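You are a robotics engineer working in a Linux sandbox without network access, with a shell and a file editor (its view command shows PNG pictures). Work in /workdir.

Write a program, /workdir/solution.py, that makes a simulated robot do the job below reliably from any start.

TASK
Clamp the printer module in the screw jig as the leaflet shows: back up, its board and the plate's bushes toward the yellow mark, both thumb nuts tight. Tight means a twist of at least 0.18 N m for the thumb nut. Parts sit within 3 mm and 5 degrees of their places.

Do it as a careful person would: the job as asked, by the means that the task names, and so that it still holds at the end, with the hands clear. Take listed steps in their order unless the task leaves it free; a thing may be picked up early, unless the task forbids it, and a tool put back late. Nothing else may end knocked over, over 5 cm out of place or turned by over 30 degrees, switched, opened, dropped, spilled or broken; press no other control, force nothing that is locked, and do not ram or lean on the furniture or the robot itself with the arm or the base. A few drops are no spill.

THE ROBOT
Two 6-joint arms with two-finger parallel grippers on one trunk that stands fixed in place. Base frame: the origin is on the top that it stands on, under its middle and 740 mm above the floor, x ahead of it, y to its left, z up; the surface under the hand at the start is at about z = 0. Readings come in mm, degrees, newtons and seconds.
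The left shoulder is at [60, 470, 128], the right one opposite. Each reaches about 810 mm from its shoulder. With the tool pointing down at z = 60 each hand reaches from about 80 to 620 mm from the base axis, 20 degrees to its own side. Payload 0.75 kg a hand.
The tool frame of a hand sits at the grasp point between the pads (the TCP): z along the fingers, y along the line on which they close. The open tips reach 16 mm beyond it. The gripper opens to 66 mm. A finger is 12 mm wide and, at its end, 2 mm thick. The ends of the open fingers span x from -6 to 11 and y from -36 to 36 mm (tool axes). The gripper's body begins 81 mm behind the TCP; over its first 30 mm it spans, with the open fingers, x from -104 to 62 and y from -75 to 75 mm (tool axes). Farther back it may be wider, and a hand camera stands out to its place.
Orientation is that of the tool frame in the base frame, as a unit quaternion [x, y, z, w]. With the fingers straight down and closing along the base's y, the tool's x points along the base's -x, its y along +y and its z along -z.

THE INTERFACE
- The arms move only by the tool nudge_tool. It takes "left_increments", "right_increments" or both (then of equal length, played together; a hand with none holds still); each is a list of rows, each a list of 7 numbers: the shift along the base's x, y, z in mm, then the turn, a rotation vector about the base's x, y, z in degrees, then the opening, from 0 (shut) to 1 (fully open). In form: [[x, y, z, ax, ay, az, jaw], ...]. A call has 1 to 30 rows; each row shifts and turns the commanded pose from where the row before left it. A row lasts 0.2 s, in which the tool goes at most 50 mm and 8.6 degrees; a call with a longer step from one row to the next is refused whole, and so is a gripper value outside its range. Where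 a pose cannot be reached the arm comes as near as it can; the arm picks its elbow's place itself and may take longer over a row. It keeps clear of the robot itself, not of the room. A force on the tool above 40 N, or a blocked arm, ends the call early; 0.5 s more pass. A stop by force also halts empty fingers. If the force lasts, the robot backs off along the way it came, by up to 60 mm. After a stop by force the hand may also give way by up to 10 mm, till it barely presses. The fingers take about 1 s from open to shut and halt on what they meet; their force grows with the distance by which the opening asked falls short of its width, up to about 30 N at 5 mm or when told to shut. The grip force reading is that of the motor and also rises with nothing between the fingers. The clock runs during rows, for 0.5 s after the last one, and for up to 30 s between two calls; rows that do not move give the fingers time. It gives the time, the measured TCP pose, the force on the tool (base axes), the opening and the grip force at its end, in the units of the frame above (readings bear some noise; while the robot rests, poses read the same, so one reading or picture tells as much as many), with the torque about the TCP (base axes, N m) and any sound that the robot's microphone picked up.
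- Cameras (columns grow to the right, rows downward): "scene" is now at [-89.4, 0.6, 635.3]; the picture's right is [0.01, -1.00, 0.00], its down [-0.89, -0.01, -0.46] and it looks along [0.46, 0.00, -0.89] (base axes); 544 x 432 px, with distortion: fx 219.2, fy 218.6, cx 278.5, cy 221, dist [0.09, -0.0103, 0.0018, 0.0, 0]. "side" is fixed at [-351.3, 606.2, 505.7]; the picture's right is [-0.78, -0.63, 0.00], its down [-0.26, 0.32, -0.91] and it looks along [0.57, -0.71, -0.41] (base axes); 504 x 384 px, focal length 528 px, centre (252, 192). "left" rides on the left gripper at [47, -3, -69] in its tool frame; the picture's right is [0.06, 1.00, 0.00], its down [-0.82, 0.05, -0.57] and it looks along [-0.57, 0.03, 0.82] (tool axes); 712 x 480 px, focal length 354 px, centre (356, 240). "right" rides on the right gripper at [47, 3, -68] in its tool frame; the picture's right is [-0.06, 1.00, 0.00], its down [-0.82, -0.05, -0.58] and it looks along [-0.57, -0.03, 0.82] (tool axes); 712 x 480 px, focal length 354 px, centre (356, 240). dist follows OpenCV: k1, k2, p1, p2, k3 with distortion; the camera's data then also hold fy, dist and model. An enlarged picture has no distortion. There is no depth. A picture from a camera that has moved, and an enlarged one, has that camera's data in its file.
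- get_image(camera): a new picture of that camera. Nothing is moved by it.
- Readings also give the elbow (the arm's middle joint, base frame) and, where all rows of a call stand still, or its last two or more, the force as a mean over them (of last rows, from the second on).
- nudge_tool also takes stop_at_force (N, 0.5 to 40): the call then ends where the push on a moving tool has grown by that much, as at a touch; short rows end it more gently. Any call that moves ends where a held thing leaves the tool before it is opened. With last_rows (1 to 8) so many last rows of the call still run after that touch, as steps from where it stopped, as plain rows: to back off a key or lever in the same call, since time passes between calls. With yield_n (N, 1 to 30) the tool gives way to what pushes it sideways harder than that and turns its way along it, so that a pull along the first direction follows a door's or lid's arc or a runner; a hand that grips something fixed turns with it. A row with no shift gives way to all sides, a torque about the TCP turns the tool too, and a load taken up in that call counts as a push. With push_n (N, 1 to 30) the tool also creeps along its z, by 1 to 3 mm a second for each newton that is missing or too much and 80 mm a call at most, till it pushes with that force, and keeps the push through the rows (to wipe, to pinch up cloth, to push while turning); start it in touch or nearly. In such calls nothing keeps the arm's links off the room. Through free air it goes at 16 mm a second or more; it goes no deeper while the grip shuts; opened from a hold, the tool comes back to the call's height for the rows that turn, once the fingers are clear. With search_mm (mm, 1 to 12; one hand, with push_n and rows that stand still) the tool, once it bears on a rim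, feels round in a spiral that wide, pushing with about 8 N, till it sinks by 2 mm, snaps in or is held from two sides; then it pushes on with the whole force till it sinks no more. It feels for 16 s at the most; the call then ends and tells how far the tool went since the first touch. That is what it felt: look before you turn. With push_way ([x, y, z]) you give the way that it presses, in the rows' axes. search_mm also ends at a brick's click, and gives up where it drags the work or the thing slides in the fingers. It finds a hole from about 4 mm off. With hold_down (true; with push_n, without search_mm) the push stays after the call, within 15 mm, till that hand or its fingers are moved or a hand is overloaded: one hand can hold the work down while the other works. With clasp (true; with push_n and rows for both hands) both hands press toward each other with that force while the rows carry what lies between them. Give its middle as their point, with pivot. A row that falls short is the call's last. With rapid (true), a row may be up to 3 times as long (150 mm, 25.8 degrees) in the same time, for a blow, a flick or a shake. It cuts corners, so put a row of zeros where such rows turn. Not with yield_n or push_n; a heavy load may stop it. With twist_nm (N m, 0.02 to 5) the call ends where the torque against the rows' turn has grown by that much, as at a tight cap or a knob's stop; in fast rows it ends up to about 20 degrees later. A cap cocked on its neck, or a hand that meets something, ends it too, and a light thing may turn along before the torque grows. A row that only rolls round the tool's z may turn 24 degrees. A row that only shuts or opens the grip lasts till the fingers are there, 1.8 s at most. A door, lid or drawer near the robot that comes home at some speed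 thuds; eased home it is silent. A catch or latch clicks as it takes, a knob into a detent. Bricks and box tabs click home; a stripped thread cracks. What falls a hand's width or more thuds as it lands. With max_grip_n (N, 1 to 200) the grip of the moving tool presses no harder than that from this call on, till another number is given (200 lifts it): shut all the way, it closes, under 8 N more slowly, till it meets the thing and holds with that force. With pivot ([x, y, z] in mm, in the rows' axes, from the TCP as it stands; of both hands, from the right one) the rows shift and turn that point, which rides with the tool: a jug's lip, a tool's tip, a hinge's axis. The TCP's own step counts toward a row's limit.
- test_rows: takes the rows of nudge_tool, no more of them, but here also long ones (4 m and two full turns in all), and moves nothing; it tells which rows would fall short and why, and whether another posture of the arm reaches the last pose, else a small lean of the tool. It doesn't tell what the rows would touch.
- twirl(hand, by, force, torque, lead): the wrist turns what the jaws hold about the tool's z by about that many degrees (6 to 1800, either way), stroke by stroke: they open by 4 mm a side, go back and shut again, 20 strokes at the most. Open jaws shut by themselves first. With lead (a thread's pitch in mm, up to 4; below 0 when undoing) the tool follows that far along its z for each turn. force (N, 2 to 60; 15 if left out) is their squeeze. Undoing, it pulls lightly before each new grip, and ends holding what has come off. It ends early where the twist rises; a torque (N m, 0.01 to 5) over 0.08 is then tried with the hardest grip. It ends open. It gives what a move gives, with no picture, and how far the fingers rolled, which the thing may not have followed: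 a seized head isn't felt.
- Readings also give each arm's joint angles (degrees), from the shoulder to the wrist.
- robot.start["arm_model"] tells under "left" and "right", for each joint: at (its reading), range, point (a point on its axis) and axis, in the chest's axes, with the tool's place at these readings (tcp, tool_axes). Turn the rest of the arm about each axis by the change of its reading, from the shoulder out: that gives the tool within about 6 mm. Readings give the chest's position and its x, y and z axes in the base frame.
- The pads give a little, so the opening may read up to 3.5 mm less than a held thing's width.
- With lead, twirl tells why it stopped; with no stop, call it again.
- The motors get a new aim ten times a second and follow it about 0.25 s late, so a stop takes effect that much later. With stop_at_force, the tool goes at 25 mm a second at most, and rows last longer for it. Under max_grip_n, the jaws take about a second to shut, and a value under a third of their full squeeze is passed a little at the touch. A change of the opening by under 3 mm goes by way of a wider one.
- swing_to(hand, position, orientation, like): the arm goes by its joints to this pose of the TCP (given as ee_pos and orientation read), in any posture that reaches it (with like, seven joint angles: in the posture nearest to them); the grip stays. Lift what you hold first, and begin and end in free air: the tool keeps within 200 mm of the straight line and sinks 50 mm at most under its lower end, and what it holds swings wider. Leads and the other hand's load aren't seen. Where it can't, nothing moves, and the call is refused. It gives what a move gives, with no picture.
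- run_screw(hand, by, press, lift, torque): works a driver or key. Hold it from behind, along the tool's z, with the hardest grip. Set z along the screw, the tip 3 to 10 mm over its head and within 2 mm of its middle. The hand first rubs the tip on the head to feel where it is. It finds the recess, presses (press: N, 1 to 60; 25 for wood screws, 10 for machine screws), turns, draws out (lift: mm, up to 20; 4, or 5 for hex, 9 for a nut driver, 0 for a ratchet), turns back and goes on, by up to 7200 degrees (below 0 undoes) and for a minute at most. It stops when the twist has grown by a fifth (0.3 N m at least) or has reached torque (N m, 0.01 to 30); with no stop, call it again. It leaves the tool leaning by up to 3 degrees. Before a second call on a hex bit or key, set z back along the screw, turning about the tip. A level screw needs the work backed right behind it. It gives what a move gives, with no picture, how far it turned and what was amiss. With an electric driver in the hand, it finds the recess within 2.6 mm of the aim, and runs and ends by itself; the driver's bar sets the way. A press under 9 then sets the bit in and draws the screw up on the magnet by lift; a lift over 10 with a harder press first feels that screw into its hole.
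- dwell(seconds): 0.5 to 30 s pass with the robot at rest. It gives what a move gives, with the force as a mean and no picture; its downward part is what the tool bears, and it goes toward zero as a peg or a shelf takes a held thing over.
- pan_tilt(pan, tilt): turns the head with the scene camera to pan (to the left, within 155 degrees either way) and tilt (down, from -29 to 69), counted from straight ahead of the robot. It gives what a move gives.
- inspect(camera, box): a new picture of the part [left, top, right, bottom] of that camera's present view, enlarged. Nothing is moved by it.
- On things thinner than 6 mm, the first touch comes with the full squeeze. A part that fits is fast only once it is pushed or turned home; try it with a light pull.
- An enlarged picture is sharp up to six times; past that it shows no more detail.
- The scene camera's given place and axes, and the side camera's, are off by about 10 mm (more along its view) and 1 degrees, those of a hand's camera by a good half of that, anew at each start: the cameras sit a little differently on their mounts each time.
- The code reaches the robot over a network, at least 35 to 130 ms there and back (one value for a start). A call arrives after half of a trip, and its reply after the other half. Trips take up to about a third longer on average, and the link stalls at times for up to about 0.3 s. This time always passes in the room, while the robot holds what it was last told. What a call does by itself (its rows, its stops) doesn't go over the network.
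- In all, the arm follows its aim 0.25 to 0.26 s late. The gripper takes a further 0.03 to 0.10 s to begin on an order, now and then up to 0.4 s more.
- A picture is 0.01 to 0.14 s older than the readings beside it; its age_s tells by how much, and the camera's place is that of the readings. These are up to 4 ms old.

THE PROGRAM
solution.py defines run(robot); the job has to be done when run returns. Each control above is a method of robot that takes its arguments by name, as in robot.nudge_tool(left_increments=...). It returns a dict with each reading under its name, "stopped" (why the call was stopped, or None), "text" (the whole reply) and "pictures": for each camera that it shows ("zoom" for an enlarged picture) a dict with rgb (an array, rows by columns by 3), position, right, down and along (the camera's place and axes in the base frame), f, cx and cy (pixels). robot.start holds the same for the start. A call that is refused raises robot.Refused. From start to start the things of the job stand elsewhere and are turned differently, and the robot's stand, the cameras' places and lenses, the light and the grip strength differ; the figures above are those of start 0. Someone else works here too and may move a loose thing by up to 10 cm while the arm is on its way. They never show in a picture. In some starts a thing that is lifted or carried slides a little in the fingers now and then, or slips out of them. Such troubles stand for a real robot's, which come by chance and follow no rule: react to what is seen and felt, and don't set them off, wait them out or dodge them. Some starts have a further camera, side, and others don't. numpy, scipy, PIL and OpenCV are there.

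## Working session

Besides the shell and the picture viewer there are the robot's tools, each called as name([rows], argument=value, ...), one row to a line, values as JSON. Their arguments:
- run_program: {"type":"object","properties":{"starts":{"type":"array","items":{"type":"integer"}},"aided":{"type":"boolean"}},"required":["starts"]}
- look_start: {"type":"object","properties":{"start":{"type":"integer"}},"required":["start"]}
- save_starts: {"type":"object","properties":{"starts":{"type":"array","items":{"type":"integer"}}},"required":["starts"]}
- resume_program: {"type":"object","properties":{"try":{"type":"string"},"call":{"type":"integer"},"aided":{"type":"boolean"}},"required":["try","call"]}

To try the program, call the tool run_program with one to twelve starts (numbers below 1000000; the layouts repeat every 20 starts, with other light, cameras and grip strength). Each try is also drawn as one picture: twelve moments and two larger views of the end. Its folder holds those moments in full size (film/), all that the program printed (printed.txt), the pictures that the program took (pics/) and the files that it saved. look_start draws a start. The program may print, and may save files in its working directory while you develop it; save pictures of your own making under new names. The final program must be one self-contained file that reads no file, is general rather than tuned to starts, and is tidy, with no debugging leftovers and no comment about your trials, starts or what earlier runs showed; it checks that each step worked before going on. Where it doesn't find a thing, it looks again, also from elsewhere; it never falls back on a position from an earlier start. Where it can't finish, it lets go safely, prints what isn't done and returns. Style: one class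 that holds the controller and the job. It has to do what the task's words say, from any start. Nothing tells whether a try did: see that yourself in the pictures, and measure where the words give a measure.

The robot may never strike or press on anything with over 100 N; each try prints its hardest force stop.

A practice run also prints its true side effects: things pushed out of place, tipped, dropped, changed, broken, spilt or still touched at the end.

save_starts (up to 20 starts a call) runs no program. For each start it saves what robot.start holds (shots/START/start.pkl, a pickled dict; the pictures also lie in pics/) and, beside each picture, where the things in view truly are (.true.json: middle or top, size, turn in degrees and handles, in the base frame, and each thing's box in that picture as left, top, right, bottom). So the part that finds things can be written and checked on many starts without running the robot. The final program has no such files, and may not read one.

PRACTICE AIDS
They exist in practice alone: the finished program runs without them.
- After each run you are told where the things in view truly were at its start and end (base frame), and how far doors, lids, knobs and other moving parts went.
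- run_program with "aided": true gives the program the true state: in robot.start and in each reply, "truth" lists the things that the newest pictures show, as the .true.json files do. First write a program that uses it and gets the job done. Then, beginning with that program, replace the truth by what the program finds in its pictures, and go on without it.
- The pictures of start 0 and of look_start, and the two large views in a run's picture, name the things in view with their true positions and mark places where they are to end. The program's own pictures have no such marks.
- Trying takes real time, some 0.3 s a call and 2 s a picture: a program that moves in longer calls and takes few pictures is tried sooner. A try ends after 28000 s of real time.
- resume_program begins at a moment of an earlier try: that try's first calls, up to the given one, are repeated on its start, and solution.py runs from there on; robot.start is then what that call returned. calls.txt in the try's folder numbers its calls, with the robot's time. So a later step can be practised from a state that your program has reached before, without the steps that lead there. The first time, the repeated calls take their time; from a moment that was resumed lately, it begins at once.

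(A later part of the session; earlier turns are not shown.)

```bash
cd /workdir && sed -n 1,450p src/c_job.py
```

```text
# ---------------------------------------------------------------- the controller and the job

HANDS = ("left", "right")
NUTS = ("nut 1", "nut 2")
LOOSE = ("nest", "module", "plate") + NUTS
FRAMES = HANDS + ("head", "left camera", "right camera", "scene camera", "jig", "leaflet") + LOOSE
SLOT = {name: slice(6 * n, 6 * n + 6) for n, name in enumerate(FRAMES)}
PARK = {"left": pose((340, 370, 236)) @ DOWN, "right": pose((340, -370, 236)) @ DOWN}
TRAVEL = 112.0      # height of the TCP that clears the jig with a thing in hand
STROKE = 150.0      # how far the hand rolls to either side when it turns a nut, in degrees
TIGHT = 0.22        # the twist that a nut has to bear, in N m
PITCH = 1.0         # of the studs' thread
RELAY = 4.0         # the cost of a move above which the part is first put down elsewhere
TIPPING = 82.0      # by how many degrees a hand can tip a toppled nut in one move
MAST_ROOM = 215.0   # how far from the mast the hand keeps on a long way
ON_TABLE = spread((8, 8, 0.2), (0.1, 0.1, 6))
SHIFTED = spread(4, 6)
SLID = spread((2, 0.3, 2.5), (2.5, 5, 1.5))     # in the tool's axes, about the pads

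# By how many degrees friction and sag keep each joint's aim off it after it has turned down, and up.
LAGS = np.array([[-0.12, -0.47, -0.85, -0.17, -0.25, -0.15], [0.12, -0.12, 0.1, 0.17, 0.25, 0.15]])
SHOULDER_LAG = 0.0042       # more degrees for each mm of reach, when it lifts


def kind_of(name):
    return KINDS[name.split()[0]]


class Job:
    """Keeps one estimate of where the hands, the cameras and the things are, and does the job with it.

    Each frame hangs on a parent by a pose; a hand's unknowns are the errors of its joint readings.
    Every picture corrects them all, by their joint covariance."""

    def __init__(self, robot):
        self.robot, self.reply = robot, robot.start
        self.parent, self.within, self.done, self.tight = {}, {}, {}, set()
        self.tries, self.strains, self.failed = dict.fromkeys(LOOSE, 0), {}, []
        self.doubt = np.zeros((6 * len(FRAMES), 6 * len(FRAMES)))
        self.arms = {hand: self.new_arm(hand) for hand in HANDS}
        self.overview = self.masks = self.move = None
        self.put("head", None, np.eye(4), spread(0, 0))
        self.put("scene camera", "head", np.eye(4), spread((9, 9, 15), 0.8))
        for hand, arm in self.arms.items():
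            self.put(hand + " camera", hand, arm.mount, spread((3.5, 3.5, 7), 0.4))
            self.loosen(hand, np.diag(np.radians([2.5] * 6) ** 2))

    def new_arm(self, hand):
        start = self.robot.start
        model, chest = start["arm_model"][hand], np.array(start["chest position"])
        axes, tool = np.array(model["axis"])[JOINTS], pose(model["tcp"] + chest)
        tool[:3, :3] = Rotation.from_matrix(np.transpose(model["tool_axes"])).as_matrix()
        lens = prepare(start["pictures"][hand])
        arm = SimpleNamespace(points=np.array(model["point"])[JOINTS] + chest, tool=tool,
                              axes=axes / np.linalg.norm(axes, axis=1)[:, None], rest=np.radians(model["at"])[JOINTS],
                              limits=np.radians(model["range"])[JOINTS], offsets=np.zeros(6), habit=np.zeros((2, 6)),
                              opening=66.0, width=start[hand + "_grip_width"], lens=lens, aim_known=False,
                              calibrated=False, drags=[], mount=inv(self.reading(hand)) @ lens.given)
        arm.angles = arm.aim = solve(arm, self.reading(hand), arm.rest)
        arm.sense = np.sign(chain(arm, arm.angles)[1][5, 5])
        return arm

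    # ------------------------------------------------------------ the estimate

    def locate(self, name):
        """A frame's pose in the base frame, and how it moves with the unknowns."""
        slope = np.zeros((6, len(self.doubt)))
        if name is None:
            return np.eye(4), slope
        if name in HANDS:
            arm = self.arms[name]
            at, slope[:, SLOT[name]] = chain(arm, arm.angles + arm.offsets)
            return at, slope
        at, slope = self.locate(self.parent[name])
        slope = adjoint(inv(self.within[name])) @ slope
        slope[:, SLOT[name]] += np.eye(6)
        return at @ self.within[name], slope

    def between(self, frame, name):
        """The pose of name in frame, and how it moves with the unknowns."""
        (first, first_slope), (second, second_slope) = self.locate(frame), self.locate(name)
        at = inv(first) @ second
        return at, second_slope - adjoint(inv(at)) @ first_slope

    def where(self, name, frame=None):
        return self.between(frame, name)[0]

    def loosen(self, name, doubt):
        self.doubt[SLOT[name], SLOT[name]] += doubt

    def put(self, name, parent, at, doubt):
        """Forgets what was known of a frame and sets it anew."""
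        self.parent[name], self.within[name] = parent, at
        self.doubt[SLOT[name]] = self.doubt[:, SLOT[name]] = 0
        self.loosen(name, doubt)

    def forget(self, name):
        self.parent.pop(name, None)
        self.within.pop(name, None)

    def hang(self, name, parent, doubt):
        """From now on a thing moves with this parent; the change may have shifted it by the doubt."""
        change = np.eye(len(self.doubt))
        at, change[SLOT[name]] = self.between(parent, name)
        self.parent[name], self.within[name] = parent, at
        self.doubt = change @ self.doubt @ change.T
        self.loosen(name, doubt)

    def expect(self, frame, name):
        """Where name should be seen in frame, the doubt about that, and the gain for what is seen."""
        at, slope = self.between(frame, name)
        doubt = slope @ self.doubt @ slope.T + spread(0.15, 0.12)
        return at, doubt, self.doubt @ slope.T @ np.linalg.inv(doubt), slope

    def learn(self, frame, name, seen):
        """Takes in a fit of name in frame."""
        guess, doubt, gain, slope = self.expect(frame, name)
        shift = slope @ gain @ np.linalg.solve(np.linalg.inv(doubt) + seen.info, seen.pull)
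        for _ in range(3):
            at, _, step_gain, _ = self.expect(frame, name)
            step = step_gain @ twist(inv(at) @ guess @ pose(shift[:3], shift[3:]))
            for hand, arm in self.arms.items():
                arm.offsets = arm.offsets + step[SLOT[hand]]
            for other in self.within:
                self.within[other] = self.within[other] @ pose(step[SLOT[other]][:3], step[SLOT[other]][3:])
        _, doubt, gain, _ = self.expect(frame, name)
        self.doubt -= gain @ (doubt - np.linalg.inv(np.linalg.inv(doubt) + seen.info)) @ gain.T
        self.doubt = (self.doubt + self.doubt.T) / 2

    # ------------------------------------------------------------ seeing

    def model(self, name):
        if name in HANDS:
            return fingers(self.arms[name].width)
        return LEAFLET if name == "leaflet" else kind_of(name).model

    def picture(self, camera, part=None):
        """A new view from a camera, or of a part of its picture, enlarged."""
        if part is None:
            view = prepare(self.robot.get_image(camera=camera)["pictures"][camera])
        else:
            view = prepare(self.robot.inspect(camera=camera, box=[int(edge) for edge in part])["pictures"]["zoom"])
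        view.camera = camera + " camera"
        if camera == "scene":
            self.within["head"] = view.given
        return view

    def examine(self, view, name, slack=0):
        """The fit of a thing in a view, near where it is expected; slack is a further doubt about its pose."""
        guess, doubt = self.expect(view.camera, name)[:2]
        doubt = doubt + spread(0.6, 0.5) + slack
        near = [other for other in HANDS + ("jig",) + LOOSE if other != name and (
            view.camera == other + " camera"
            or other in self.within and np.linalg.norm(self.where(other, name)[:3, 3]) < 200)]
        resting = [other for other in self.within if self.parent[other] not in HANDS and view.camera != "scene camera"]
        frames = {other: name if name in resting and other in resting else view.camera for other in near}
        others = [(self.model(other), self.where(other, frame), frame == name) for other, frame in frames.items()]
        seen = fit(view, self.model(name), guess, doubt, others)
        miss = twist(inv(guess) @ seen.at)
        seen.surprise = np.sqrt(miss @ np.linalg.solve(doubt, miss))
        seen.good = seen.support > 0.55 and seen.count >= 16 and seen.surprise < 7
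        return seen

    def sight(self, view, name):
        """Whether the view shows a thing about where it is expected; if so, the estimate takes it in."""
        seen = self.examine(view, name)
        if seen.good:
            self.learn(view.camera, name, seen)
        return seen.good

    def follow_up(self, view, name, slack=SHIFTED):
        """Whether the view shows a thing where it is expected or, if that fits clearly better, within the slack."""
        seen = self.examine(view, name)
        shifted = seen if seen.good and seen.support > 0.92 else self.examine(view, name, slack)
        if shifted.good and shifted.support > seen.good * seen.support + 0.06:
            self.loosen(name, slack)
            seen = shifted
        if seen.good:
            self.learn(view.camera, name, seen)
        return seen.good

    def close_view(self, point):
        """An enlarged view from the head of what is round a point."""
        x, y = project(self.overview, apply(self.where(None, "scene camera"), point))
        half = np.array([1.26, 1]) * 125 * self.overview.f / np.linalg.norm(point - self.where("head")[:3, 3])
        x, y = np.clip((x, y), half, self.overview.size - half)
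        return self.picture("scene", (x - half[0], y - half[1], x + half[0], y + half[1]))

    def guesses(self, name, view, spot, tumbled):
        """The likeliest poses of a thing at a spot, each with its doubt: flat on the table, or lying anyhow."""
        camera, model = self.where("scene camera"), self.model(name)
        if not tumbled:
            attitudes = [np.eye(4), DOWN] if name in NUTS else UPRIGHT
            return [(at, ON_TABLE) for at in matches(view, camera, model, spot, attitudes, 0)[:4]]
        at_jig = np.all(np.abs(apply(self.where(None, "jig"), spot)[:2]) < 125)
        found = []
        for floor in (4, 40) if at_jig else (0,):
            for at in matches(view, camera, model, spot, TUMBLED, floor)[:10]:
                eye = np.r_[(inv(at) @ camera)[:3, 3], 0, 0, 0]
                found.append((at, spread(4, 9) + np.outer(eye, eye) * (0.025 if at_jig else 0.008) ** 2))
        return found

    def find(self, name, last):
        """Finds a thing among the patches of its colour in the overview, or round where it last was."""
        kind, views = kind_of(name), {}
        twins = [self.where(other)[:3, 3] for other in self.within if name in NUTS and other in NUTS]
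        spots = [(x, y, 10) for x, y, _ in patches(self.masks, kind.colour, kind.size)] + last
        best = SimpleNamespace(rating=0.55, guess=None)
        for tumbled in (False, True) if "jig" in self.within else (False,):
            for spot in spots:
                if best.rating > 0.78:
                    break
                if spot not in views:
                    views[spot] = self.close_view(np.array(spot))
                for guess, doubt in self.guesses(name, views[spot], np.array(spot), tumbled):
                    self.put(name, None, guess, doubt)
                    seen = self.examine(views[spot], name)
                    at = self.where("scene camera") @ seen.at
                    rating = seen.support - tumbled * (0.08 + 0.02 * (1 - at[2, 2]))
                    if seen.good and rating > best.rating and all(
                            np.linalg.norm(twin - at[:3, 3]) > 20 for twin in twins):
                        best = SimpleNamespace(rating=rating, guess=guess, doubt=doubt, seen=seen)
        if best.guess is None:
            self.forget(name)
            return False
        self.put(name, None, best.guess, best.doubt)
        self.learn("scene camera", name, best.seen)
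        return True

    def look_round(self, pan=0, tilt=60):
        """With the hands out of the way, takes an overview of the table."""
        for hand in HANDS:
            self.park(hand)
        self.call("pan_tilt", pan=pan, tilt=tilt)
        self.overview = self.picture("scene")
        self.masks = table_colours(self.overview, self.where("scene camera"))
        for x, y, turn in patches(self.masks, "white", (20, 400), front=True)[:1]:
            self.put("leaflet", None, level(x, y, 0, turn), spread(0, 0))

    def survey(self):
        """Finds the jig and the parts that are not yet in it, from other angles if need be."""
        names = ["jig"] * ("jig" not in self.within) + [name for name in LOOSE if name not in self.done]
        last = {name: [tuple(self.where(name)[:3, 3] * (1, 1, 0))] if name in self.within else [] for name in names}
        for name in names:
            self.forget(name)
        for pan, tilt in ((0, 60), (25, 55), (-25, 55), (0, 69)):
            self.look_round(pan, tilt)
            names = [name for name in names if not self.find(name, last[name])]
            if not names:
                break

    def calibrate(self, hand):
        """Learns from the look of the fingers how the hand's camera really sits."""
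        arm = self.arms[hand]
        for opening in (20, 66):
            self.grip(hand, opening)
            arm.calibrated |= self.sight(self.picture(hand), hand)

    # ------------------------------------------------------------ moving

    def reading(self, hand):
        at = pose(self.reply[hand + "_ee_pos"])
        at[:3, :3] = Rotation.from_quat(self.reply[hand + "_orientation"]).as_matrix()
        return at

    def call(self, control, **arguments):
        """Works a control and takes in the readings; the farther an arm has gone, the less its errors are known."""
        self.reply = getattr(self.robot, control)(**arguments)
        for hand, arm in self.arms.items():
            moved = twist(inv(chain(arm, arm.angles)[0]) @ self.reading(hand))
            drift = 0.2 ** 2 * np.linalg.norm(moved[:3]) / 100 + 0.1 ** 2 * np.linalg.norm(moved[3:])
            self.loosen(hand, np.eye(6) * np.radians(1) ** 2 * drift)
            read = np.radians(self.reply[hand + "_joint angles"])[JOINTS]
            angles = solve(arm, self.reading(hand), read)
            arm.angles, arm.width = read if angles is None else angles, self.reply[hand + "_grip_width"]
        return self.reply

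    def posture(self, hand, target, bend=27):
        """The joint readings with which the tool truly is at the target, or None if that is out of easy reach."""
        arm = self.arms[hand]
        angles = solve(arm, target, arm.rest)
        if angles is None:
            return None
        angles = angles - arm.offsets
        within = np.all(np.abs(angles - arm.limits.mean(1)) < np.ptp(arm.limits, axis=1) / 2 - np.radians(5))
        return angles if within and angles[2] > np.radians(bend) and abs(angles[3]) < 1.3 else None

    def lags(self, hand, angles):
        """How far each joint's aim is off it after it has turned down, and after it has turned up."""
        arm, lags = self.arms[hand], LAGS.copy()
        wrist = apply(chain(arm, angles)[0] @ inv(arm.tool), arm.points[4])
        lags[0, 1] -= SHOULDER_LAG * np.hypot(*(wrist - arm.points[1])[:2])
        return np.radians(lags) + arm.habit

    def nudge(self, hand, rows, aim, **options):
        """Plays rows that lead the arm's aim to these joint angles. Whether nothing stopped them."""
        arm = self.arms[hand]
        for first in range(0, len(rows), 30):
            part = [[*row, arm.opening / 66] for row in rows[first:first + 30]]
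            reply = self.call("nudge_tool", **{hand + "_increments": part}, **options)
            arm.aim_known &= not reply["stopped"] and "out of reach" not in reply["text"]
            if reply["stopped"]:
                arm.aim = arm.angles
                return False
        arm.aim = aim
        return True

    def drive(self, hand, aims):
        """Leads the arm's aim through these joint angles, a row each or as many as it takes."""
        arm, rows = self.arms[hand], []
        poses = [chain(arm, angles)[0] for angles in [arm.aim] + aims]
        for a, b in zip(poses, poses[1:]):
            row = np.r_[b[:3, 3] - a[:3, 3], np.degrees(a[:3, :3] @ twist(inv(a) @ b)[3:])]
            parts = int(max(np.linalg.norm(row[:3]) / 48, np.linalg.norm(row[3:]) / 8.4)) + 1
            rows += [row / parts] * parts
        if not self.nudge(hand, rows, aims[-1]):
            raise RuntimeError(f"the {hand} arm was stopped")

    def follow(self, hand, path, free=True):
        """Leads the joints along a path, each aimed ahead by its lag; moves in free air refine the lags."""
        arm, aims, each = self.arms[hand], [], np.arange(6)
        last, lag, way, run = arm.angles, arm.aim - arm.angles, np.zeros(6, int), np.zeros(6)
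        for angles in path:
            moves, up = np.abs(angles - last) > np.radians(0.06), (angles > last).astype(int)
            run = np.where(moves, run * (up == way) + np.abs(angles - last), run)
            way, last = np.where(moves, up, way), np.where(moves, angles, last)
            lag = np.where(run > 0, self.lags(hand, angles)[way, each], lag)
            aims.append(angles + lag)
        self.drive(hand, aims + aims[-1:])
        if free and arm.aim_known:
            short = np.clip(path[-1] - arm.angles, -0.006, 0.006)
            arm.habit[way, each] += 0.4 * short * np.minimum(1, run / np.radians(0.5))

    def step(self, hand, target, speed=35, free=True):
        """One move toward a true pose, straight but for a bow round the mast. Gives what is left to go."""
        arm, want = self.arms[hand], self.posture(hand, target, bend=16)
        if want is None:
            raise RuntimeError(f"the {hand} hand cannot reach where it has to go")
        if not arm.aim_known and self.where(hand)[2, 3] > TRAVEL - 12:
            self.renew_aim(hand)
        start, miss, path = arm.angles, want - arm.angles, []
        ends = [chain(arm, angles)[0][:3, 3] for angles in (start, want)]
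        length, radii = np.linalg.norm(ends[1] - ends[0]), [np.hypot(*end[:2]) for end in ends]
        rows = int(1.5 * max(length / speed, np.degrees(np.abs(miss).max()) / 7)) + 2
        for share in (1 - np.cos(np.linspace(0, np.pi, rows + 1)[1:])) / 2:
            at = chain(arm, start + share * miss)[0]
            at[:3, 3] = ends[0] + share * (ends[1] - ends[0])
            room = np.interp(share, (0, 1), radii) + 0.3 * max(0, length - 100) * np.sin(np.pi * share)
            at[:2, 3] *= max(1, min(room, MAST_ROOM) / np.hypot(*at[:2, 3]))
            angles = solve(arm, at, start + share * miss)
            path.append(start + share * miss if angles is None else angles)
        self.follow(hand, path, free)
        return self.left_to(hand, target)

    def left_to(self, hand, target):
        """The shift and the turn, in the base's axes, from the finger tips to where the target puts them."""
        at = self.where(hand)
        return np.r_[apply(target, TIP) - apply(at, TIP), np.degrees(at[:3, :3] @ twist(inv(at) @ target)[3:])]

    def go(self, hand, target, within=1.0, tries=4, speed=35):
        """Moves straight to a true pose, again and again until the hand is within so many mm, or a little above."""
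        for n in range(tries + 1):
            left = self.left_to(hand, target)
            miss = np.linalg.norm(left * (1, 1, 0.4 if left[2] < 0 else 1, 0.6, 0.6, 0.8))
            if miss < within or n == tries:
                break
            self.step(hand, target, speed)
        if miss > within + 5 and tries > 1:
            self.arms[hand].aim_known = False
            raise RuntimeError(f"the {hand} hand does not get where it has to go")

    def rise(self, hand):
        """Draws the hand straight up, slowly at first, to a height that clears everything."""
        for up, speed in ((20, 8), (TRAVEL, 35)):
            at = self.where(hand)
            if at[2, 3] < TRAVEL - 5:
                self.step(hand, self.feasible(hand, raised(at, min(up, TRAVEL - at[2, 3]))), speed)

    def travel(self, hand, target, within=3.0):
        """Goes to a true pose by way of a height that clears the things on the table, and renews its aim there."""
        if np.linalg.norm(self.left_to(hand, target)[[0, 1, 3, 4, 5]]) > 25:
            self.rise(hand)
            self.arms[hand].aim_known = False
            if target[2, 3] < TRAVEL - 5:
                self.go(hand, self.feasible(hand, raised(target, TRAVEL - target[2, 3])), 6, 2)
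        self.go(hand, target, within)

    def park(self, hand):
        if np.linalg.norm(self.left_to(hand, PARK[hand])[:3]) > 60:
            self.travel(hand, PARK[hand], 10)

    def renew_aim(self, hand):
        """Swings the arm to where it is, which makes its aim known."""
        arm = self.arms[hand]
        aim = arm.angles + self.lags(hand, arm.angles).mean(0)
        at = chain(arm, aim)[0]
        with suppress(self.robot.Refused):
            self.call("swing_to", hand=hand, position=at[:3, 3].tolist(), like=self.reply[hand + "_joint angles"],
                      orientation=Rotation.from_matrix(at[:3, :3]).as_quat().tolist())
            arm.aim_known, arm.habit = not self.reply["stopped"], arm.habit - arm.habit.mean(0) / 2
            arm.aim = aim if arm.aim_known else arm.angles
            if not arm.aim_known:
                raise RuntimeError(f"the {hand} arm was stopped")

    def feasible(self, hand, target):
        """The target, leaning toward the shoulder as far as is needed to reach it."""
        toward = self.arms[hand].points[1] - target[:3, 3]
        axis = np.cross((0, 0, 1), toward) / np.hypot(*toward[:2])
        for lean in np.radians(np.arange(0, 41, 4)):
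            at = pose(target[:3, 3]) @ pose(turn=axis * lean) @ pose(-target[:3, 3]) @ target
            if self.posture(hand, at) is not None:
                return at
        return target

    def grip(self, hand, opening):
        arm = self.arms[hand]
        arm.opening = float(np.clip(opening, 0, 66))
        self.drive(hand, [arm.aim] * 2)

    def jog(self, hand, turn):
        """Turns single joints a little while friction holds the others; one that has stuck is pulled on harder."""
        arm = self.arms[hand]
        (down, up), lag = self.lags(hand, arm.angles), arm.aim - arm.angles
        lag = np.where(turn > 0, np.maximum(lag, up), np.where(turn < 0, np.minimum(lag, down), (down + up) / 2))
        self.drive(hand, [arm.angles + lag + share * turn for share in (0.3, 0.7, 1, 1)])

    def wound(self, hand):
        """How far the hand's aim is rolled about its z, in degrees."""
        return self.arms[hand].sense * np.degrees(self.arms[hand].aim[5])

    def roll(self, hand, to, pace, **options):
        """Rolls the hand about its z, by so many degrees a row, till it is wound so far. Whether it got there."""
        arm, by = self.arms[hand], to - self.wound(hand)
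        rows = int(abs(by) / pace) + 1
        row = np.r_[0, 0, 0, chain(arm, arm.aim)[0][:3, 2] * by / rows]
        return self.nudge(hand, [row] * rows, np.r_[arm.aim[:5], arm.sense * np.radians(to)], **options)

    def ease(self, hand):
        """Takes the strain off the joints, which their friction then holds where they are."""
        arm = self.arms[hand]
        self.drive(hand, [arm.angles + self.lags(hand, arm.angles).mean(0)] * 2)

    # ------------------------------------------------------------ planning

    def clearance(self, target, opening, without):
        """How far the hand at this pose stays from everything but this thing."""
        points, gaps = apply(target, hand_points(opening)), []
        for name in ("jig", "leaflet") + LOOSE:
```

```bash
cd /workdir && sed -n 450,890p src/c_job.py
```

```text
        for name in ("jig", "leaflet") + LOOSE:
            if name in self.within and name != without:
                model, at = self.model(name), self.where(name)
                gaps += [gap_to(model, apply(inv(at), points)), gap_to(HAND, apply(inv(target) @ at, model.corners))]
        return min(gaps + [gap_to(ROBOT, points), points[:, 2].min() + 3])

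    def strain(self, hand, target, opening, without):
        """A cost for working at this pose: it grows with a straight elbow or wrist, a wound-up hand and things near."""
        key = hand, opening, without, tuple(target.round(3).flat)
        if key not in self.strains:
            gap = self.clearance(target, opening, without)
            low = self.posture(hand, target) if gap > -6 else None
            high = None if low is None else self.posture(hand, target @ pose((0, 0, -28)), 20)
            self.strains[key] = np.inf if high is None or low[4] < np.radians(22) else (
                (max(0, 55 - np.degrees(min(low[2], high[2]))) + max(0, 40 - np.degrees(low[4]))) / 10
                + (low[5] / 2.4) ** 4 + max(0, 8 - gap) ** 2 / 20)
        return self.strains[key]

    def plan(self, name, at, frame, places, options):
        """The cheapest move that takes a thing from this pose to one of the places in the frame."""
        kind, base, best = kind_of(name), self.where(frame), SimpleNamespace(cost=np.inf)
        for hand in HANDS:
            for grasp, cost in options:
                cost += sum(move.hand == hand and move.grasp is grasp for move in self.failed)
                if cost < best.cost:
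                    cost += self.strain(hand, at @ grasp, kind.opening, name)
                for place in places:
                    if cost >= best.cost:
                        break
                    total = cost + self.strain(hand, base @ place @ grasp, kind.width + 6, name) * (1.5 if frame else 1)
                    if total < best.cost:
                        best = SimpleNamespace(cost=total, hand=hand, name=name, grasp=grasp, frame=frame, place=place)
        return best

    def spots(self, name, count=3, apart=50):
        """Poses for a thing on free mat, where both hands reach best."""
        mat = cv2.medianBlur(self.masks["mat"].astype(np.uint8), 5)
        free = cv2.distanceTransform(mat, cv2.DIST_L2, 5) * GRID > np.hypot(*kind_of(name).size) / 2 + 18
        reach = np.max([np.linalg.norm(TABLE - arm.points[1, :2], axis=2) for arm in self.arms.values()], 0)
        reach[~free | (np.linalg.norm(TABLE, axis=2) < 125)] = np.inf
        found = []
        while len(found) < count and np.isfinite(reach.min()):
            found.append(TABLE[np.unravel_index(reach.argmin(), reach.shape)])
            reach[np.linalg.norm(TABLE - found[-1], axis=2) < apart] = np.inf
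        return [level(*spot, 0, turn) for spot in found for turn in range(0, 360, 45)]

    def righting(self, name):
        """The move that puts a toppled nut down anew, tipped back as far as a hand can lean, or else in more room."""
        at, spots, moves = self.where(name), self.spots(name, 6, 100), []
        tilt = np.degrees(np.arccos(np.clip(at[2, 2], -1, 1)))
        on_rim, tipped = lying(pitched(90)), lying(pitched(90 - TIPPING))
        onward = [self.plan(name, spot @ on_rim, None, [spot @ tipped], tippers(90)).cost for spot in spots]
        spots = [spot for spot, cost in zip(spots, onward) if cost <= min(onward) + RELAY]
        for spin in [level(0, 0, 0, turn) for turn in range(0, 360, 15)]:
            x_rise, y_rise = (at @ spin)[2, :2]
            if x_rise < 0.1 and abs(y_rise) < 0.14:
                for after, delay in ((max(0, tilt - TIPPING), 0), (tilt, 2 * RELAY)):
                    places = [spot @ lying(pitched(after) @ inv(spin)) for spot in spots]
                    options = [(spin @ grasp, cost + delay) for grasp, cost in tippers(tilt)]
                    moves.append(self.plan(name, at, None, places, options))
        move = min(moves, key=lambda move: move.cost)
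        if move.cost > 6 * RELAY:
            raise RuntimeError(f"no hand can turn the {name} upright")
        return move

    def next_move(self):
        """The move that brings the next part to the jig, or first to where a hand can take it there."""
        left = [name for name in LOOSE if name not in self.done]
        kind, self.strains = kind_of(left[0]), {}
        if left[0] in NUTS:
            studs = [[stud @ level(0, 0, 0, turn) for turn in range(0, 360, 30)] for stud in kind.places
                     if all(stud[0, 3] != place[0, 3] for place in self.done.values())]
            choices = [list(zip(order, studs)) for order in (left, left[::-1])[:len(left)]]
        else:
            choices = [[(left[0], kind.places)]]
        for name in ["jig"] + [name for name, _ in choices[0]]:
            if name not in self.within:
                raise RuntimeError(f"the {name} is not to be seen")
        plans = [[(self.plan(name, self.where(name), "jig", places, kind.grasps), name, places)
                  for name, places in choice] for choice in choices]
        direct, name, places = min(min(plans, key=lambda plan: sum(min(move.cost, 2 * RELAY) for move, _, _ in plan)),
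                                   key=lambda entry: entry[0].cost)
        if direct.cost < RELAY:
            return direct
        self.look_round()
        if name in NUTS and self.where(name)[2, 2] < 0.6:
            return self.righting(name)
        spots = self.spots(name)
        onward = [self.plan(name, spot, "jig", places, kind.grasps).cost for spot in spots]
        spots = [spot for spot, cost in zip(spots, onward) if cost < min(min(onward) + 1, direct.cost - RELAY / 2)]
        relay = self.plan(name, self.where(name), None, spots, kind.grasps + kind.lifts)
        if min(relay.cost, direct.cost) > 4 * RELAY:
            raise RuntimeError(f"no hand can take the {name} to the jig")
        return relay if relay.cost + RELAY / 2 < direct.cost else direct

    # ------------------------------------------------------------ handling

    def above(self, move, height, back=0.0):
        """The tool's pose on its way to a grasp, so far from it and so far to the camera's side."""
        aside = kind_of(move.name).slant * min(height, 26)
        return self.where(move.name) @ pose((0, aside, 0)) @ move.grasp @ pose((back, 0, -height))

    def look_over(self, move):
        """Brings the open hand down toward a thing, looking at it on the way."""
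        hand, name = move.hand, move.name
        self.park(HANDS[hand == "left"])
        self.arms[hand].opening, self.move = kind_of(name).opening, move
        for height, back in ((130, 35), (65, 20), (30, 0)):
            target = self.feasible(hand, self.above(move, height, back))
            (self.go if height < 100 else self.travel)(hand, target, 1.5 + height / 25)
            view = self.picture(hand)
            if np.linalg.norm(self.where(name, "jig")[:2, 3]) < 80:
                self.sight(view, "jig")
            if not self.follow_up(view, name):
                raise RuntimeError(f"the {name} is not where it was")

    def pick(self, move):
        """Takes the thing that the hand is over, and lifts it a little."""
        hand, name = move.hand, move.name
        self.go(hand, self.above(move, 25), 1.4, 3, 15)
        target = self.above(move, 0)
        for allowed in (6, 3.5, 3.5):
            left = self.step(hand, target, 8, free=False)
            if left[2] < -allowed:
                raise RuntimeError(f"the fingers do not get round the {name}")
            if np.linalg.norm(left[:3] * (1, 1, 0.5)) < 1.5:
                break
        self.ease(hand)
        move.origin = self.where(name)
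        self.hang(name, hand, spread(1.2, 1.5))
        self.grip(hand, 0)
        self.go(hand, raised(self.where(hand), 25), 3, 1, 12)
        self.check_hold(move, self.picture(hand))

    def holds(self, move):
        """Whether the fingers have shut on something as wide as the thing."""
        arm = self.arms[move.hand]
        return arm.opening == 0 and abs(arm.width - kind_of(move.name).width) < 7

    def check_hold(self, move, view):
        """Makes sure that the thing is still in the hand; the estimate follows it if it has slid."""
        self.loosen(move.name, spread(0.3, 0.4))
        pads = adjoint(self.where(move.hand, move.name) @ pose(TIP * 0.6))
        slacks = pads @ SLID @ pads.T, SHIFTED
        if not (self.holds(move) and any(self.follow_up(view, move.name, slack) for slack in slacks)):
            raise RuntimeError(f"the {move.name} is not in the hand as it should be")

    def look_down(self, move):
        """A look at the held thing and the jig; the nest hides the jig but for a stud that shows in its hole."""
        view = self.picture(move.hand)
        self.check_hold(move, view)
        self.sight(view, "jig")
        if "plate" in self.done:
            self.sight(view, "plate")
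        if move.name == "nest" and self.height(move) < STUD_TOP - BED:
            near = np.array([np.copysign(STUD, self.where(move.hand, "jig")[0, 3]), 0, STUD_TOP])
            seen = stud_top(view, self.where("jig", view.camera), near)
            if seen.good:
                self.learn(view.camera, "jig", seen)

    def over(self, move, up=0.0, across=(0, 0)):
        """The tool's pose that brings the held thing above its place."""
        return raised(self.where(move.frame) @ move.place @ self.where(move.hand, move.name), up, across)

    def height(self, move):
        return self.where(move.name, move.frame)[2, 3] - move.place[2, 3]

    def lookouts(self, move, up):
        """Two shifts from above a thing's place from which the camera best sees the jig past the held thing."""
        hand, camera, rated = move.hand, move.hand + " camera", []
        others = ([(self.model(other), self.where(other, camera), False) for other in (hand, move.name)]
                  + [(self.model(other), self.where(other, "jig"), True) for other in self.done])
        for across in [(reach * np.cos(a), reach * np.sin(a)) for reach in (40, 80) for a in np.arange(8) * np.pi / 4]:
            at = self.over(move, up, across)
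            if self.posture(hand, at) is not None and self.clearance(at, 66, move.name) > 8:
                jig = inv(at @ self.where(camera, hand)) @ self.where("jig")
                vague = max(vagueness(self.arms[hand].lens, jig @ level(5 * s, 5 * s, 0), others) for s in SIDES)
                rated.append((vague, across))
        last = [across for _, across in sorted(rated, key=lambda entry: entry[0] + np.hypot(*entry[1]) / 130)][:1]
        return [across for _, across in sorted(rated) if np.hypot(*np.subtract(across, last[0])) > 60][:1] + last

    def approach(self, move):
        """Brings the held thing over its place in the jig, by way of looks from around it."""
        up = max(STUD_TOP + 16 - move.place[2, 3], 26)
        for n, across in enumerate(self.lookouts(move, up) + [(0, 0)]):
            (self.go if n else self.travel)(move.hand, self.feasible(move.hand, self.over(move, up, across)), 4)
            self.look_down(move)

    def trim(self, move, up, shift):
        """Turns the wrist's joints till the shoulder alone will bring the held thing to this height over its place."""
        last, share = np.zeros(3), np.ones(3)
        for _ in range(8):
            at, slope = self.between(move.frame, move.name)
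            miss = twist(inv(at) @ raised(move.place, up, shift)) * (1, 1, 1, 1, 1, move.name not in NUTS)
            turn = np.linalg.solve(slope[[0, 1, 2, 5], SLOT[move.hand]][:, [1, 3, 4, 5]], miss[[0, 1, 2, 5]])[1:]
            turn *= np.abs(turn) > np.radians((0.11, 0.1, 0.25))
            if not turn.any():
                break
            last, share = turn, np.where(turn * last < 0, share / 2, share)
            self.jog(move.hand, np.r_[0, 0, 0, share * turn])

    def dip(self, move, by):
        """Lowers the held thing a little by the shoulder alone, or lifts it."""
        self.jog(move.hand, np.eye(6)[1] * by / -self.locate(move.name)[1][2, SLOT[move.hand]][1])

    def lower(self, move, up, push=1.0):
        """Lowers the held thing to this height. Whether it got there before the shoulder's aim led by push degrees."""
        arm = self.arms[move.hand]
        for _ in range(14):
            gap, aside = self.height(move) - up, (self.where(move.name, move.frame) - move.place)[:2, 3]
            strain = (arm.aim - arm.angles - self.lags(move.hand, arm.angles)[1])[1]
            if gap < 0.5 or strain > np.radians(push) or np.hypot(*aside) > 6:
                break
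            self.dip(move, min(gap + 0.5, 4))
        return gap < 0.5

    def seat(self, move):
        """Lowers the held thing straight till it bears on its place; the module would skid if pressed into the nest."""
        height = self.height(move)
        for up in np.linspace(height, 2, int(height / 8) + 2)[1:] if height > 4 else ():
            if self.step(move.hand, self.over(move, up), 8, free=False)[2] < -5:
                break
        self.lower(move, 0.5 if move.frame and move.name == "module" else -5)

    def slide_in(self, move):
        """Lowers the held thing past the rim and on to its place. Whether it got there."""
        if not self.lower(move, kind_of(move.name).entry - 3.5):
            return False
        self.seat(move)
        return self.height(move) < 3

    def catch_thread(self, move):
        """Sets the held nut on its stud and turns it. Whether it then holds against a light pull."""
        self.lower(move, kind_of(move.name).entry + 2)
        self.lower(move, kind_of(move.name).entry - 3.5, push=0.3)
        self.roll(move.hand, STROKE, 12, twist_nm=TIGHT)
        height = self.height(move)
        self.dip(move, -7)
        return self.holds(move) and self.height(move) < height + 2.5

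    def insert(self, move):
        """Leads the held thing into its place; where it meets a rim, lifts it, looks again and tries beside."""
        entry = kind_of(move.name).entry
        for shift in [(0, 0)] * 3 + [(0.8 * np.cos(a), 0.8 * np.sin(a)) for a in np.arange(4) * 2.4]:
            for _ in range(3):
                self.go(move.hand, self.over(move, entry + 5), 1.6, 3, 15)
                self.look_down(move)
                if np.linalg.norm(self.left_to(move.hand, self.over(move))[[0, 1, 3, 4]]) < 2.5:
                    break
            self.trim(move, entry, shift)
            if (self.catch_thread if move.name in NUTS else self.slide_in)(move):
                return
            self.ease(move.hand)
        raise RuntimeError(f"the {move.name} does not go into its place")

    def stroke(self, move):
        """Takes a nut on its stud afresh and turns it on. Whether it has come tight."""
        hand, name = move.hand, move.name
        self.grip(hand, 41)
        self.roll(hand, -STROKE, 20, twist_nm=TIGHT)
        for up in (0,) if self.arms[hand].aim_known else (TRAVEL - move.place[2, 3] - 22, 20, 0):
            view = self.picture(hand)
            for other in ("jig", "plate", name):
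                self.sight(view, other)
            at = self.where(hand, "jig")
            turn = np.degrees(np.arctan2(-at[1, 0], -at[0, 0]))
            target = level(*move.place[:2, 3], move.place[2, 3] + max(self.height(move), 0) + 22 + up, turn) @ DOWN
            self.go(hand, self.feasible(hand, self.where("jig") @ target), 2 + up / 5, 3, 10)
        self.ease(hand)
        self.grip(hand, 0)
        if not self.holds(move):
            del self.done[name]
            raise RuntimeError(f"the {name} is not on its stud")
        start = self.wound(hand)
        stopped = not self.roll(hand, STROKE, 12, twist_nm=TIGHT)
        self.within[name] = raised(self.within[name], PITCH * (start - self.wound(hand)) / 360)
        self.loosen(name, spread((0, 0, 0.3), 0))
        if not stopped:
            self.arms[hand].drags.append(self.twisting(hand))
        tight = stopped and self.height(move) < 2 and self.bears_twist(move)
        self.ease(hand)
        return tight

    def twisting(self, hand):
        """The torque with which the hand turns clockwise, its own friction included."""
        return -self.reading(hand)[:3, 2] @ self.reply[hand + "_torque"]

    def bears_twist(self, move):
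        """Whether the held nut stands up to a slow further turn, beyond the drag felt while it ran free."""
        for _ in range(4):
            self.roll(move.hand, self.wound(move.hand) + 5, 3)
            if self.twisting(move.hand) > TIGHT + np.mean(self.arms[move.hand].drags or [0.1]):
                return True
        return False

    def tighten(self, move):
        """Runs a nut that is on its thread down, stroke by stroke, till it is tight."""
        for _ in range(12):
            if self.stroke(move):
                self.tight.add(move.name)
                break
        self.grip(move.hand, kind_of(move.name).opening)
        self.rise(move.hand)
        if move.name not in self.tight:
            raise RuntimeError(f"the {move.name} does not come tight")

    def release(self, move):
        """Eases off, opens and draws the hand up."""
        self.ease(move.hand)
        self.hang(move.name, move.frame, spread(0.7, 0.7))
        self.grip(move.hand, kind_of(move.name).opening)
        self.rise(move.hand)

    def set_down(self, move):
        """Puts the held thing on the table."""
        self.travel(move.hand, self.feasible(move.hand, self.over(move, 25)))
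        self.seat(move)
        self.release(move)

    def accept(self, name):
        """Whether a part sits well within the allowance of a place of its own; if so, it counts as done."""
        allowed = min(1.4 + 0.4 * self.tries[name], 2.8)
        for place in kind_of(name).places if name not in NUTS else ():
            off = twist(inv(place) @ self.where(name, "jig"))
            if np.hypot(*off[:2]) < allowed and off[2] < 2.8 and np.degrees(np.linalg.norm(off[3:])) < 1.6 * allowed:
                self.hang(name, "jig", spread(0, 0))
                self.done[name] = place
        return name in self.done

    def install(self, move):
        """Puts the held part in its place in the jig, and looks at how it sits."""
        hand, name = move.hand, move.name
        self.approach(move)
        self.insert(move)
        self.release(move)
        self.tries[name] += 1
        view = self.picture(hand)
        self.sight(view, "jig")
        self.loosen(name, spread((1.5, 1.5, 1), (1, 1, 2)))
        if not self.follow_up(view, name):
            raise RuntimeError(f"the {name} is not to be seen in its place")
        self.accept(name)

    def screw_on(self, move):
        """Starts the held nut on its stud, with the wrist wound back, and tightens it."""
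        arm = self.arms[move.hand]
        wound = arm.sense * np.degrees(solve(arm, self.over(move), arm.rest)[5])
        move.place = move.place @ level(0, 0, 0, wound + 100)
        self.approach(move)
        self.insert(move)
        self.ease(move.hand)
        height = kind_of(move.name).entry - 1.7
        self.put(move.name, "jig", raised(move.place, height), spread((0.2, 0.2, 0.5), 0.3))
        self.done[move.name] = move.place
        self.tighten(move)

    # ------------------------------------------------------------ the job

    def let_go(self):
        """After a setback: puts a held thing down on the table, and frees the hand."""
        move = self.move
        if move is None:
            return
        if self.parent.get(move.name) == move.hand and self.holds(move):
            self.rise(move.hand)
            grasp, self.strains = self.where(move.hand, move.name), {}
            flat = abs(move.origin[2, 3]) < 3 and move.origin[2, 2] > 0.998
            move.frame, move.place = None, move.origin if flat else min(
                self.spots(move.name) + [move.origin], key=lambda at: self.strain(move.hand, at @ grasp, 66, move.name))
            self.set_down(move)
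        else:
            self.ease(move.hand)
            self.grip(move.hand, kind_of(move.name).opening)
            self.rise(move.hand)

    def advance(self):
        """Does the next step of the job."""
        if any(name in self.done and name not in self.tight for name in NUTS):
            move = self.move
            at = self.where("jig") @ move.place @ move.grasp
            self.travel(move.hand, self.feasible(move.hand, raised(at, TRAVEL - at[2, 3])), 6)
            self.arms[move.hand].aim_known = False
            self.tighten(move)
            return
        move = self.next_move()
        self.look_over(move)
        if self.accept(move.name):
            self.rise(move.hand)
            return
        self.pick(move)
        if move.frame is None:
            self.set_down(move)
            self.survey()
        elif move.name in NUTS:
            self.screw_on(move)
        else:
            self.install(move)

    def review(self):
        """With the hands clear, looks over the jig. Gives what is not done."""
        undone = [f"the {name} is not in the jig" for name in LOOSE if name not in self.done]
        undone += [f"the {name} is not tight" for name in NUTS if name in self.done and name not in self.tight]
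        try:
            self.let_go()
            self.look_round()
        except (RuntimeError, self.robot.Refused) as trouble:
            return undone + [f"the hands may not be clear: {trouble}"]
        if self.done:
            view = self.close_view(apply(self.where("jig"), (0, 0, 30)))
            self.sight(view, "jig")
            showing = [name for name in self.done if name != "module" or "plate" not in self.done]
            undone += [f"the {name} is not to be seen in its place" for name in showing if not self.sight(view, name)]
        return undone

    def work(self):
        """Does step after step; after a setback it frees the hand, looks round again and goes on."""
        setbacks, upset = 0, True
        for _ in range(40):
            if len(self.tight) == len(NUTS) or setbacks == 12:
                break
            try:
                if upset:
                    self.let_go()
                    self.survey()
                for hand in [hand for hand in HANDS if not self.arms[hand].calibrated]:
                    self.calibrate(hand)
                self.advance()
                upset = False
            except (RuntimeError, self.robot.Refused) as trouble:
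                print("Setback:", trouble)
                setbacks, upset = setbacks + 1, True
                self.failed += [self.move] if self.move else []
        undone = self.review()
        print("Not done: " + "; ".join(undone) if undone else "The module is clamped and both nuts are tight.")


def run(robot):
    Job(robot).work()
```

```bash
cd /workdir && cat src/x5.py; cat src/z_dev.py
```

```text
def run(robot):
    """dev: turns a nut upside down, then lets the job's own planner right it"""
    job = Dev(robot)
    try:
        job.survey()
        for h in HANDS:
            job.calibrate(h)
        for n in range(3):
            name = max(NUTS, key=lambda k: (round(-job.where(k)[2, 2], 1), -np.linalg.norm(job.where(k)[:2, 3] - (250, 0))))
            if job.where(name)[2, 2] < -0.9:
                break
            at, spots, moves = job.where(name), job.spots(name, 6, 100), []
            tilt = np.degrees(np.arccos(np.clip(at[2, 2], -1, 1)))
            job.strains = {}
            for spin in [level(0, 0, 0, t) for t in range(0, 360, 15)]:
                x, y = (at @ spin)[2, :2]
                if abs(y) < 0.14 and x < 0.1:
                    rest = pitched(tilt + 82) @ inv(spin)
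                    rest = raised(rest, -apply(rest, NUT.corners)[:, 2].min())
                    opts = [(spin @ pose((0, 0, 10.7)) @ pitched(-lean - tilt) @ DOWN @ level(0, 0, d, t) @ pose(-TIP), (t == 0) + (d < 2) / 2) for lean in (37, 44) for d in (5, 1.5) for t in (0, 180)]
                    moves.append(job.plan(name, at, None, [s @ rest for s in spots], opts))
            m = min(moves, key=lambda m: m.cost)
            if m.cost > 12:
                job.note("TROUBLE", "no toppling plan")
                break
            job.note("TOPPLE", name, tilt, m.cost, m.hand)
            try:
                job.look_over(m); job.pick(m); job.set_down(m)
            except RuntimeError as e:
                job.note("TROUBLE", "toppling", e)
                job.let_go()
            job.survey()
        job.note("TOPPLED")
        for n in range(6):
            name = min(NUTS, key=lambda k: job.where(k)[2, 2])
            if job.where(name)[2, 2] > 0.6:
                break
            try:
                job.strains = {}
                t = time.time()
                m = job.righting(name)
                job.note("RIGHT", name, m.cost, m.hand, m.place[:3, 3], m.place[2, 2], "%.0fs" % (time.time() - t))
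                job.look_over(m); job.pick(m); job.set_down(m)
            except RuntimeError as e:
                job.note("TROUBLE", e)
                job.let_go()
            job.survey()
        print("end", n, [job.where(k)[2, 2] for k in NUTS])
    except Exception:
        print(traceback.format_exc())
    job.finish()


# ================================================================ development only
import pickle, time, traceback
np.set_printoptions(precision=2, suppress=True, linewidth=200)
DEG = np.array([1, 1, 1, 57.3, 57.3, 57.3])


NOTES = DEV = None
import builtins


def print(*a, **k):
    if a and a[0] == "Setback:":
        DEV.note("TROUBLE", *a[1:])
    else:
        builtins.print(*a, **k)


_stud_top = stud_top


def stud_top(view, at, middle):
    s = _stud_top(view, at, middle)
    DEV.note("  stud", s.good, np.linalg.lstsq(s.info[:2, :2], s.pull[:2], rcond=None)[0])
    return s


class Dev(Job):
    def __init__(self, robot):
        global NOTES, DEV
        NOTES, DEV = open("notes.txt", "w"), self
        self.log, self.fits, self.npic, self.ncall, self.truth = [], [], 0, 0, robot.start.get("truth")
        super().__init__(robot)

    def note(self, *a):
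        print("[%d|%.0f]" % (self.ncall, self.reply["t"]), *[round(float(x), 2) if isinstance(x, (float, np.floating)) else x for x in a], file=NOTES, flush=True)

    def call(self, control, **k):
        self.ncall += 1
        r = super().call(control, **k)
        self.log.append(dict(n=self.ncall, name=control, k=k, r={a: b for a, b in r.items() if a != "pictures"}))
        if r["stopped"]:
            self.note("STOPPED", r["stopped"])
        extra = [l for l in r["text"].split("\n") if not l.startswith(("left_", "right_", "left joints", "right joints", "chest", "head", "t:", "stop"))]
        if extra:
            self.note(control, extra)
        return r

    def picture(self, camera, part=None):
        self.ncall += 1
        get = self.robot.get_image if part is None else self.robot.inspect
        def spy(**k):
            r = get(**k)
            self.truth = r.get("truth", self.truth)
            return r
        robot, self.robot = self.robot, SimpleNamespace(get_image=spy, inspect=spy)
        try:
            v = super().picture(camera, part)
        finally:
            self.robot = robot
        v.truth = self.truth
        v.n = self.ncall
        cv2.imwrite("v%03d.jpg" % v.n, v.rgb[..., ::-1].round().astype(np.uint8), [1, 97])
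        return v

    def examine(self, view, name, slack=0):
        guess, doubt = self.expect(view.camera, name)[:2]
        s = super().examine(view, name, slack)
        self.fits.append(dict(n=view.n, name=name, camera=view.camera, f=view.f, centre=view.centre, given=view.given, guess=guess, doubt=doubt, seen=s,
                              frames={o: self.where(o, view.camera) for o in list(self.within) + list(HANDS) + [None]}, parent=dict(self.parent),
                              widths={h: a.width for h, a in self.arms.items()}))
        self.fits[-1]["truth"] = view.truth
        if view.camera != "scene camera" or name in self.done or name == "jig" and "nest" in self.done:
            self.note("  see" + "+" * (np.ndim(slack) > 0), name, view.camera[0], "sup", s.support, "n", s.count, "sur", s.surprise, twist(inv(guess) @ s.at) * DEG, "" if s.good else "BAD")
        return s

    def find(self, name, last):
        t, k = time.time(), len(self.fits)
        ok = super().find(name, last)
        sups = sorted([(round(float(f["seen"].support), 2), f["n"]) for f in self.fits[k:]], reverse=True)
        at = self.where(name) if ok else np.eye(4)
        self.note("FIND", name, ok, at[:3, 3], "tilt %.0f" % np.degrees(np.arccos(min(1, at[2, 2]))), len(sups), sups[:3], "%.1fs" % (time.time() - t), "true", self.true(name.split()[0].replace("nest", "nest")) if name != "module" else [x for x in self.true("module")])
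        return ok

    def step(self, hand, target, speed=35, free=True):
        before = self.left_to(hand, target)
        left = super().step(hand, target, speed, free)
        if VERBOSE:
            a = self.arms[hand]
            self.note("    step", hand[0], "%.1f" % np.linalg.norm(before[:3]), "left", left, "lag", np.degrees(a.aim - a.angles), "F", self.reply[hand + "_contact_force"])
        return left

    def nudge(self, hand, rows, aim, **k):
        a = self.arms[hand]; q0, aim0 = a.angles, a.aim
        ok = super().nudge(hand, rows, aim, **k)
        self.log[-1].update(hand=hand, q0=q0, aim0=aim0, q=a.angles, aim=a.aim, habit=a.habit.copy(), opts=k)
        return ok

    def off(self, move):
        return twist(inv(move.place) @ self.where(move.name, move.frame)) * DEG

    def jog(self, hand, turn):
        super().jog(hand, turn)
        arm = self.arms[hand]
        strain = (arm.aim - arm.angles - self.lags(hand, arm.angles)[1])[1]
        self.note("    dip " if turn[1] else "    trim", np.degrees(turn[[1, 3, 4, 5]]), "->", self.off(self.move), np.degrees(strain), self.reply[hand + "_contact_force"])

    def slide_in(self, move):
        ok = super().slide_in(move)
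        self.note("  slid in" if ok else "blocked", self.off(move))
        return ok

    def catch_thread(self, move):
        ok = super().catch_thread(move)
        self.note("  caught" if ok else "blocked", self.off(move))
        return ok

    def twisting(self, hand):
        t = super().twisting(hand)
        self.note("  twist", t, self.height(self.move))
        return t

    def accept(self, name):
        ok = super().accept(name)
        if self.tries[name] and name not in NUTS:
            self.note("placed", name, ok, min([twist(inv(p) @ self.where(name, "jig")) * DEG for p in kind_of(name).places], key=np.linalg.norm))
        return ok

    def true(self, what=""):
        return [(t["name"].split()[-1], t["centre"], t["yaw"], t["tilt"]) for t in self.truth or () if t["name"].split()[-1] in what.split()]

    def look_down(self, move):
        super().look_down(move)
        self.note("  true", self.true(move.name.split()[0]), "est", self.where(move.name)[:3, 3], "off", self.off(move))

    def grip(self, hand, opening):
        super().grip(hand, opening)
        self.note("grip", hand, opening, "->", self.arms[hand].width, self.reply[hand + "_finger_force"])

    def next_move(self):
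        t = time.time()
        m = super().next_move()
        self.note("PLAN", m.name, self.where(m.name)[:3, 3], m.hand, "cost", m.cost, "grasp", m.grasp[:3, 3], m.grasp[:3, 0], "to", m.frame, m.place[:3, 3], "%.1fs" % (time.time() - t))
        return m

    def finish(self):
        print("troubles", [l.split("TROUBLE")[1].strip() for l in open("notes.txt") if "TROUBLE" in l])
        for h, a in self.arms.items():
            self.note(h, "offsets", np.degrees(a.offsets), "mount", twist(inv(a.mount) @ self.within[h + " camera"]) * DEG)
        pickle.dump(dict(log=self.log, fits=self.fits), open("log.pkl", "wb"))


VERBOSE = True


def run(robot):
    job = Dev(robot)
    try:
        job.work()
    except Exception:
        traceback.print_exc()
        print(traceback.format_exc())
    job.finish()
```

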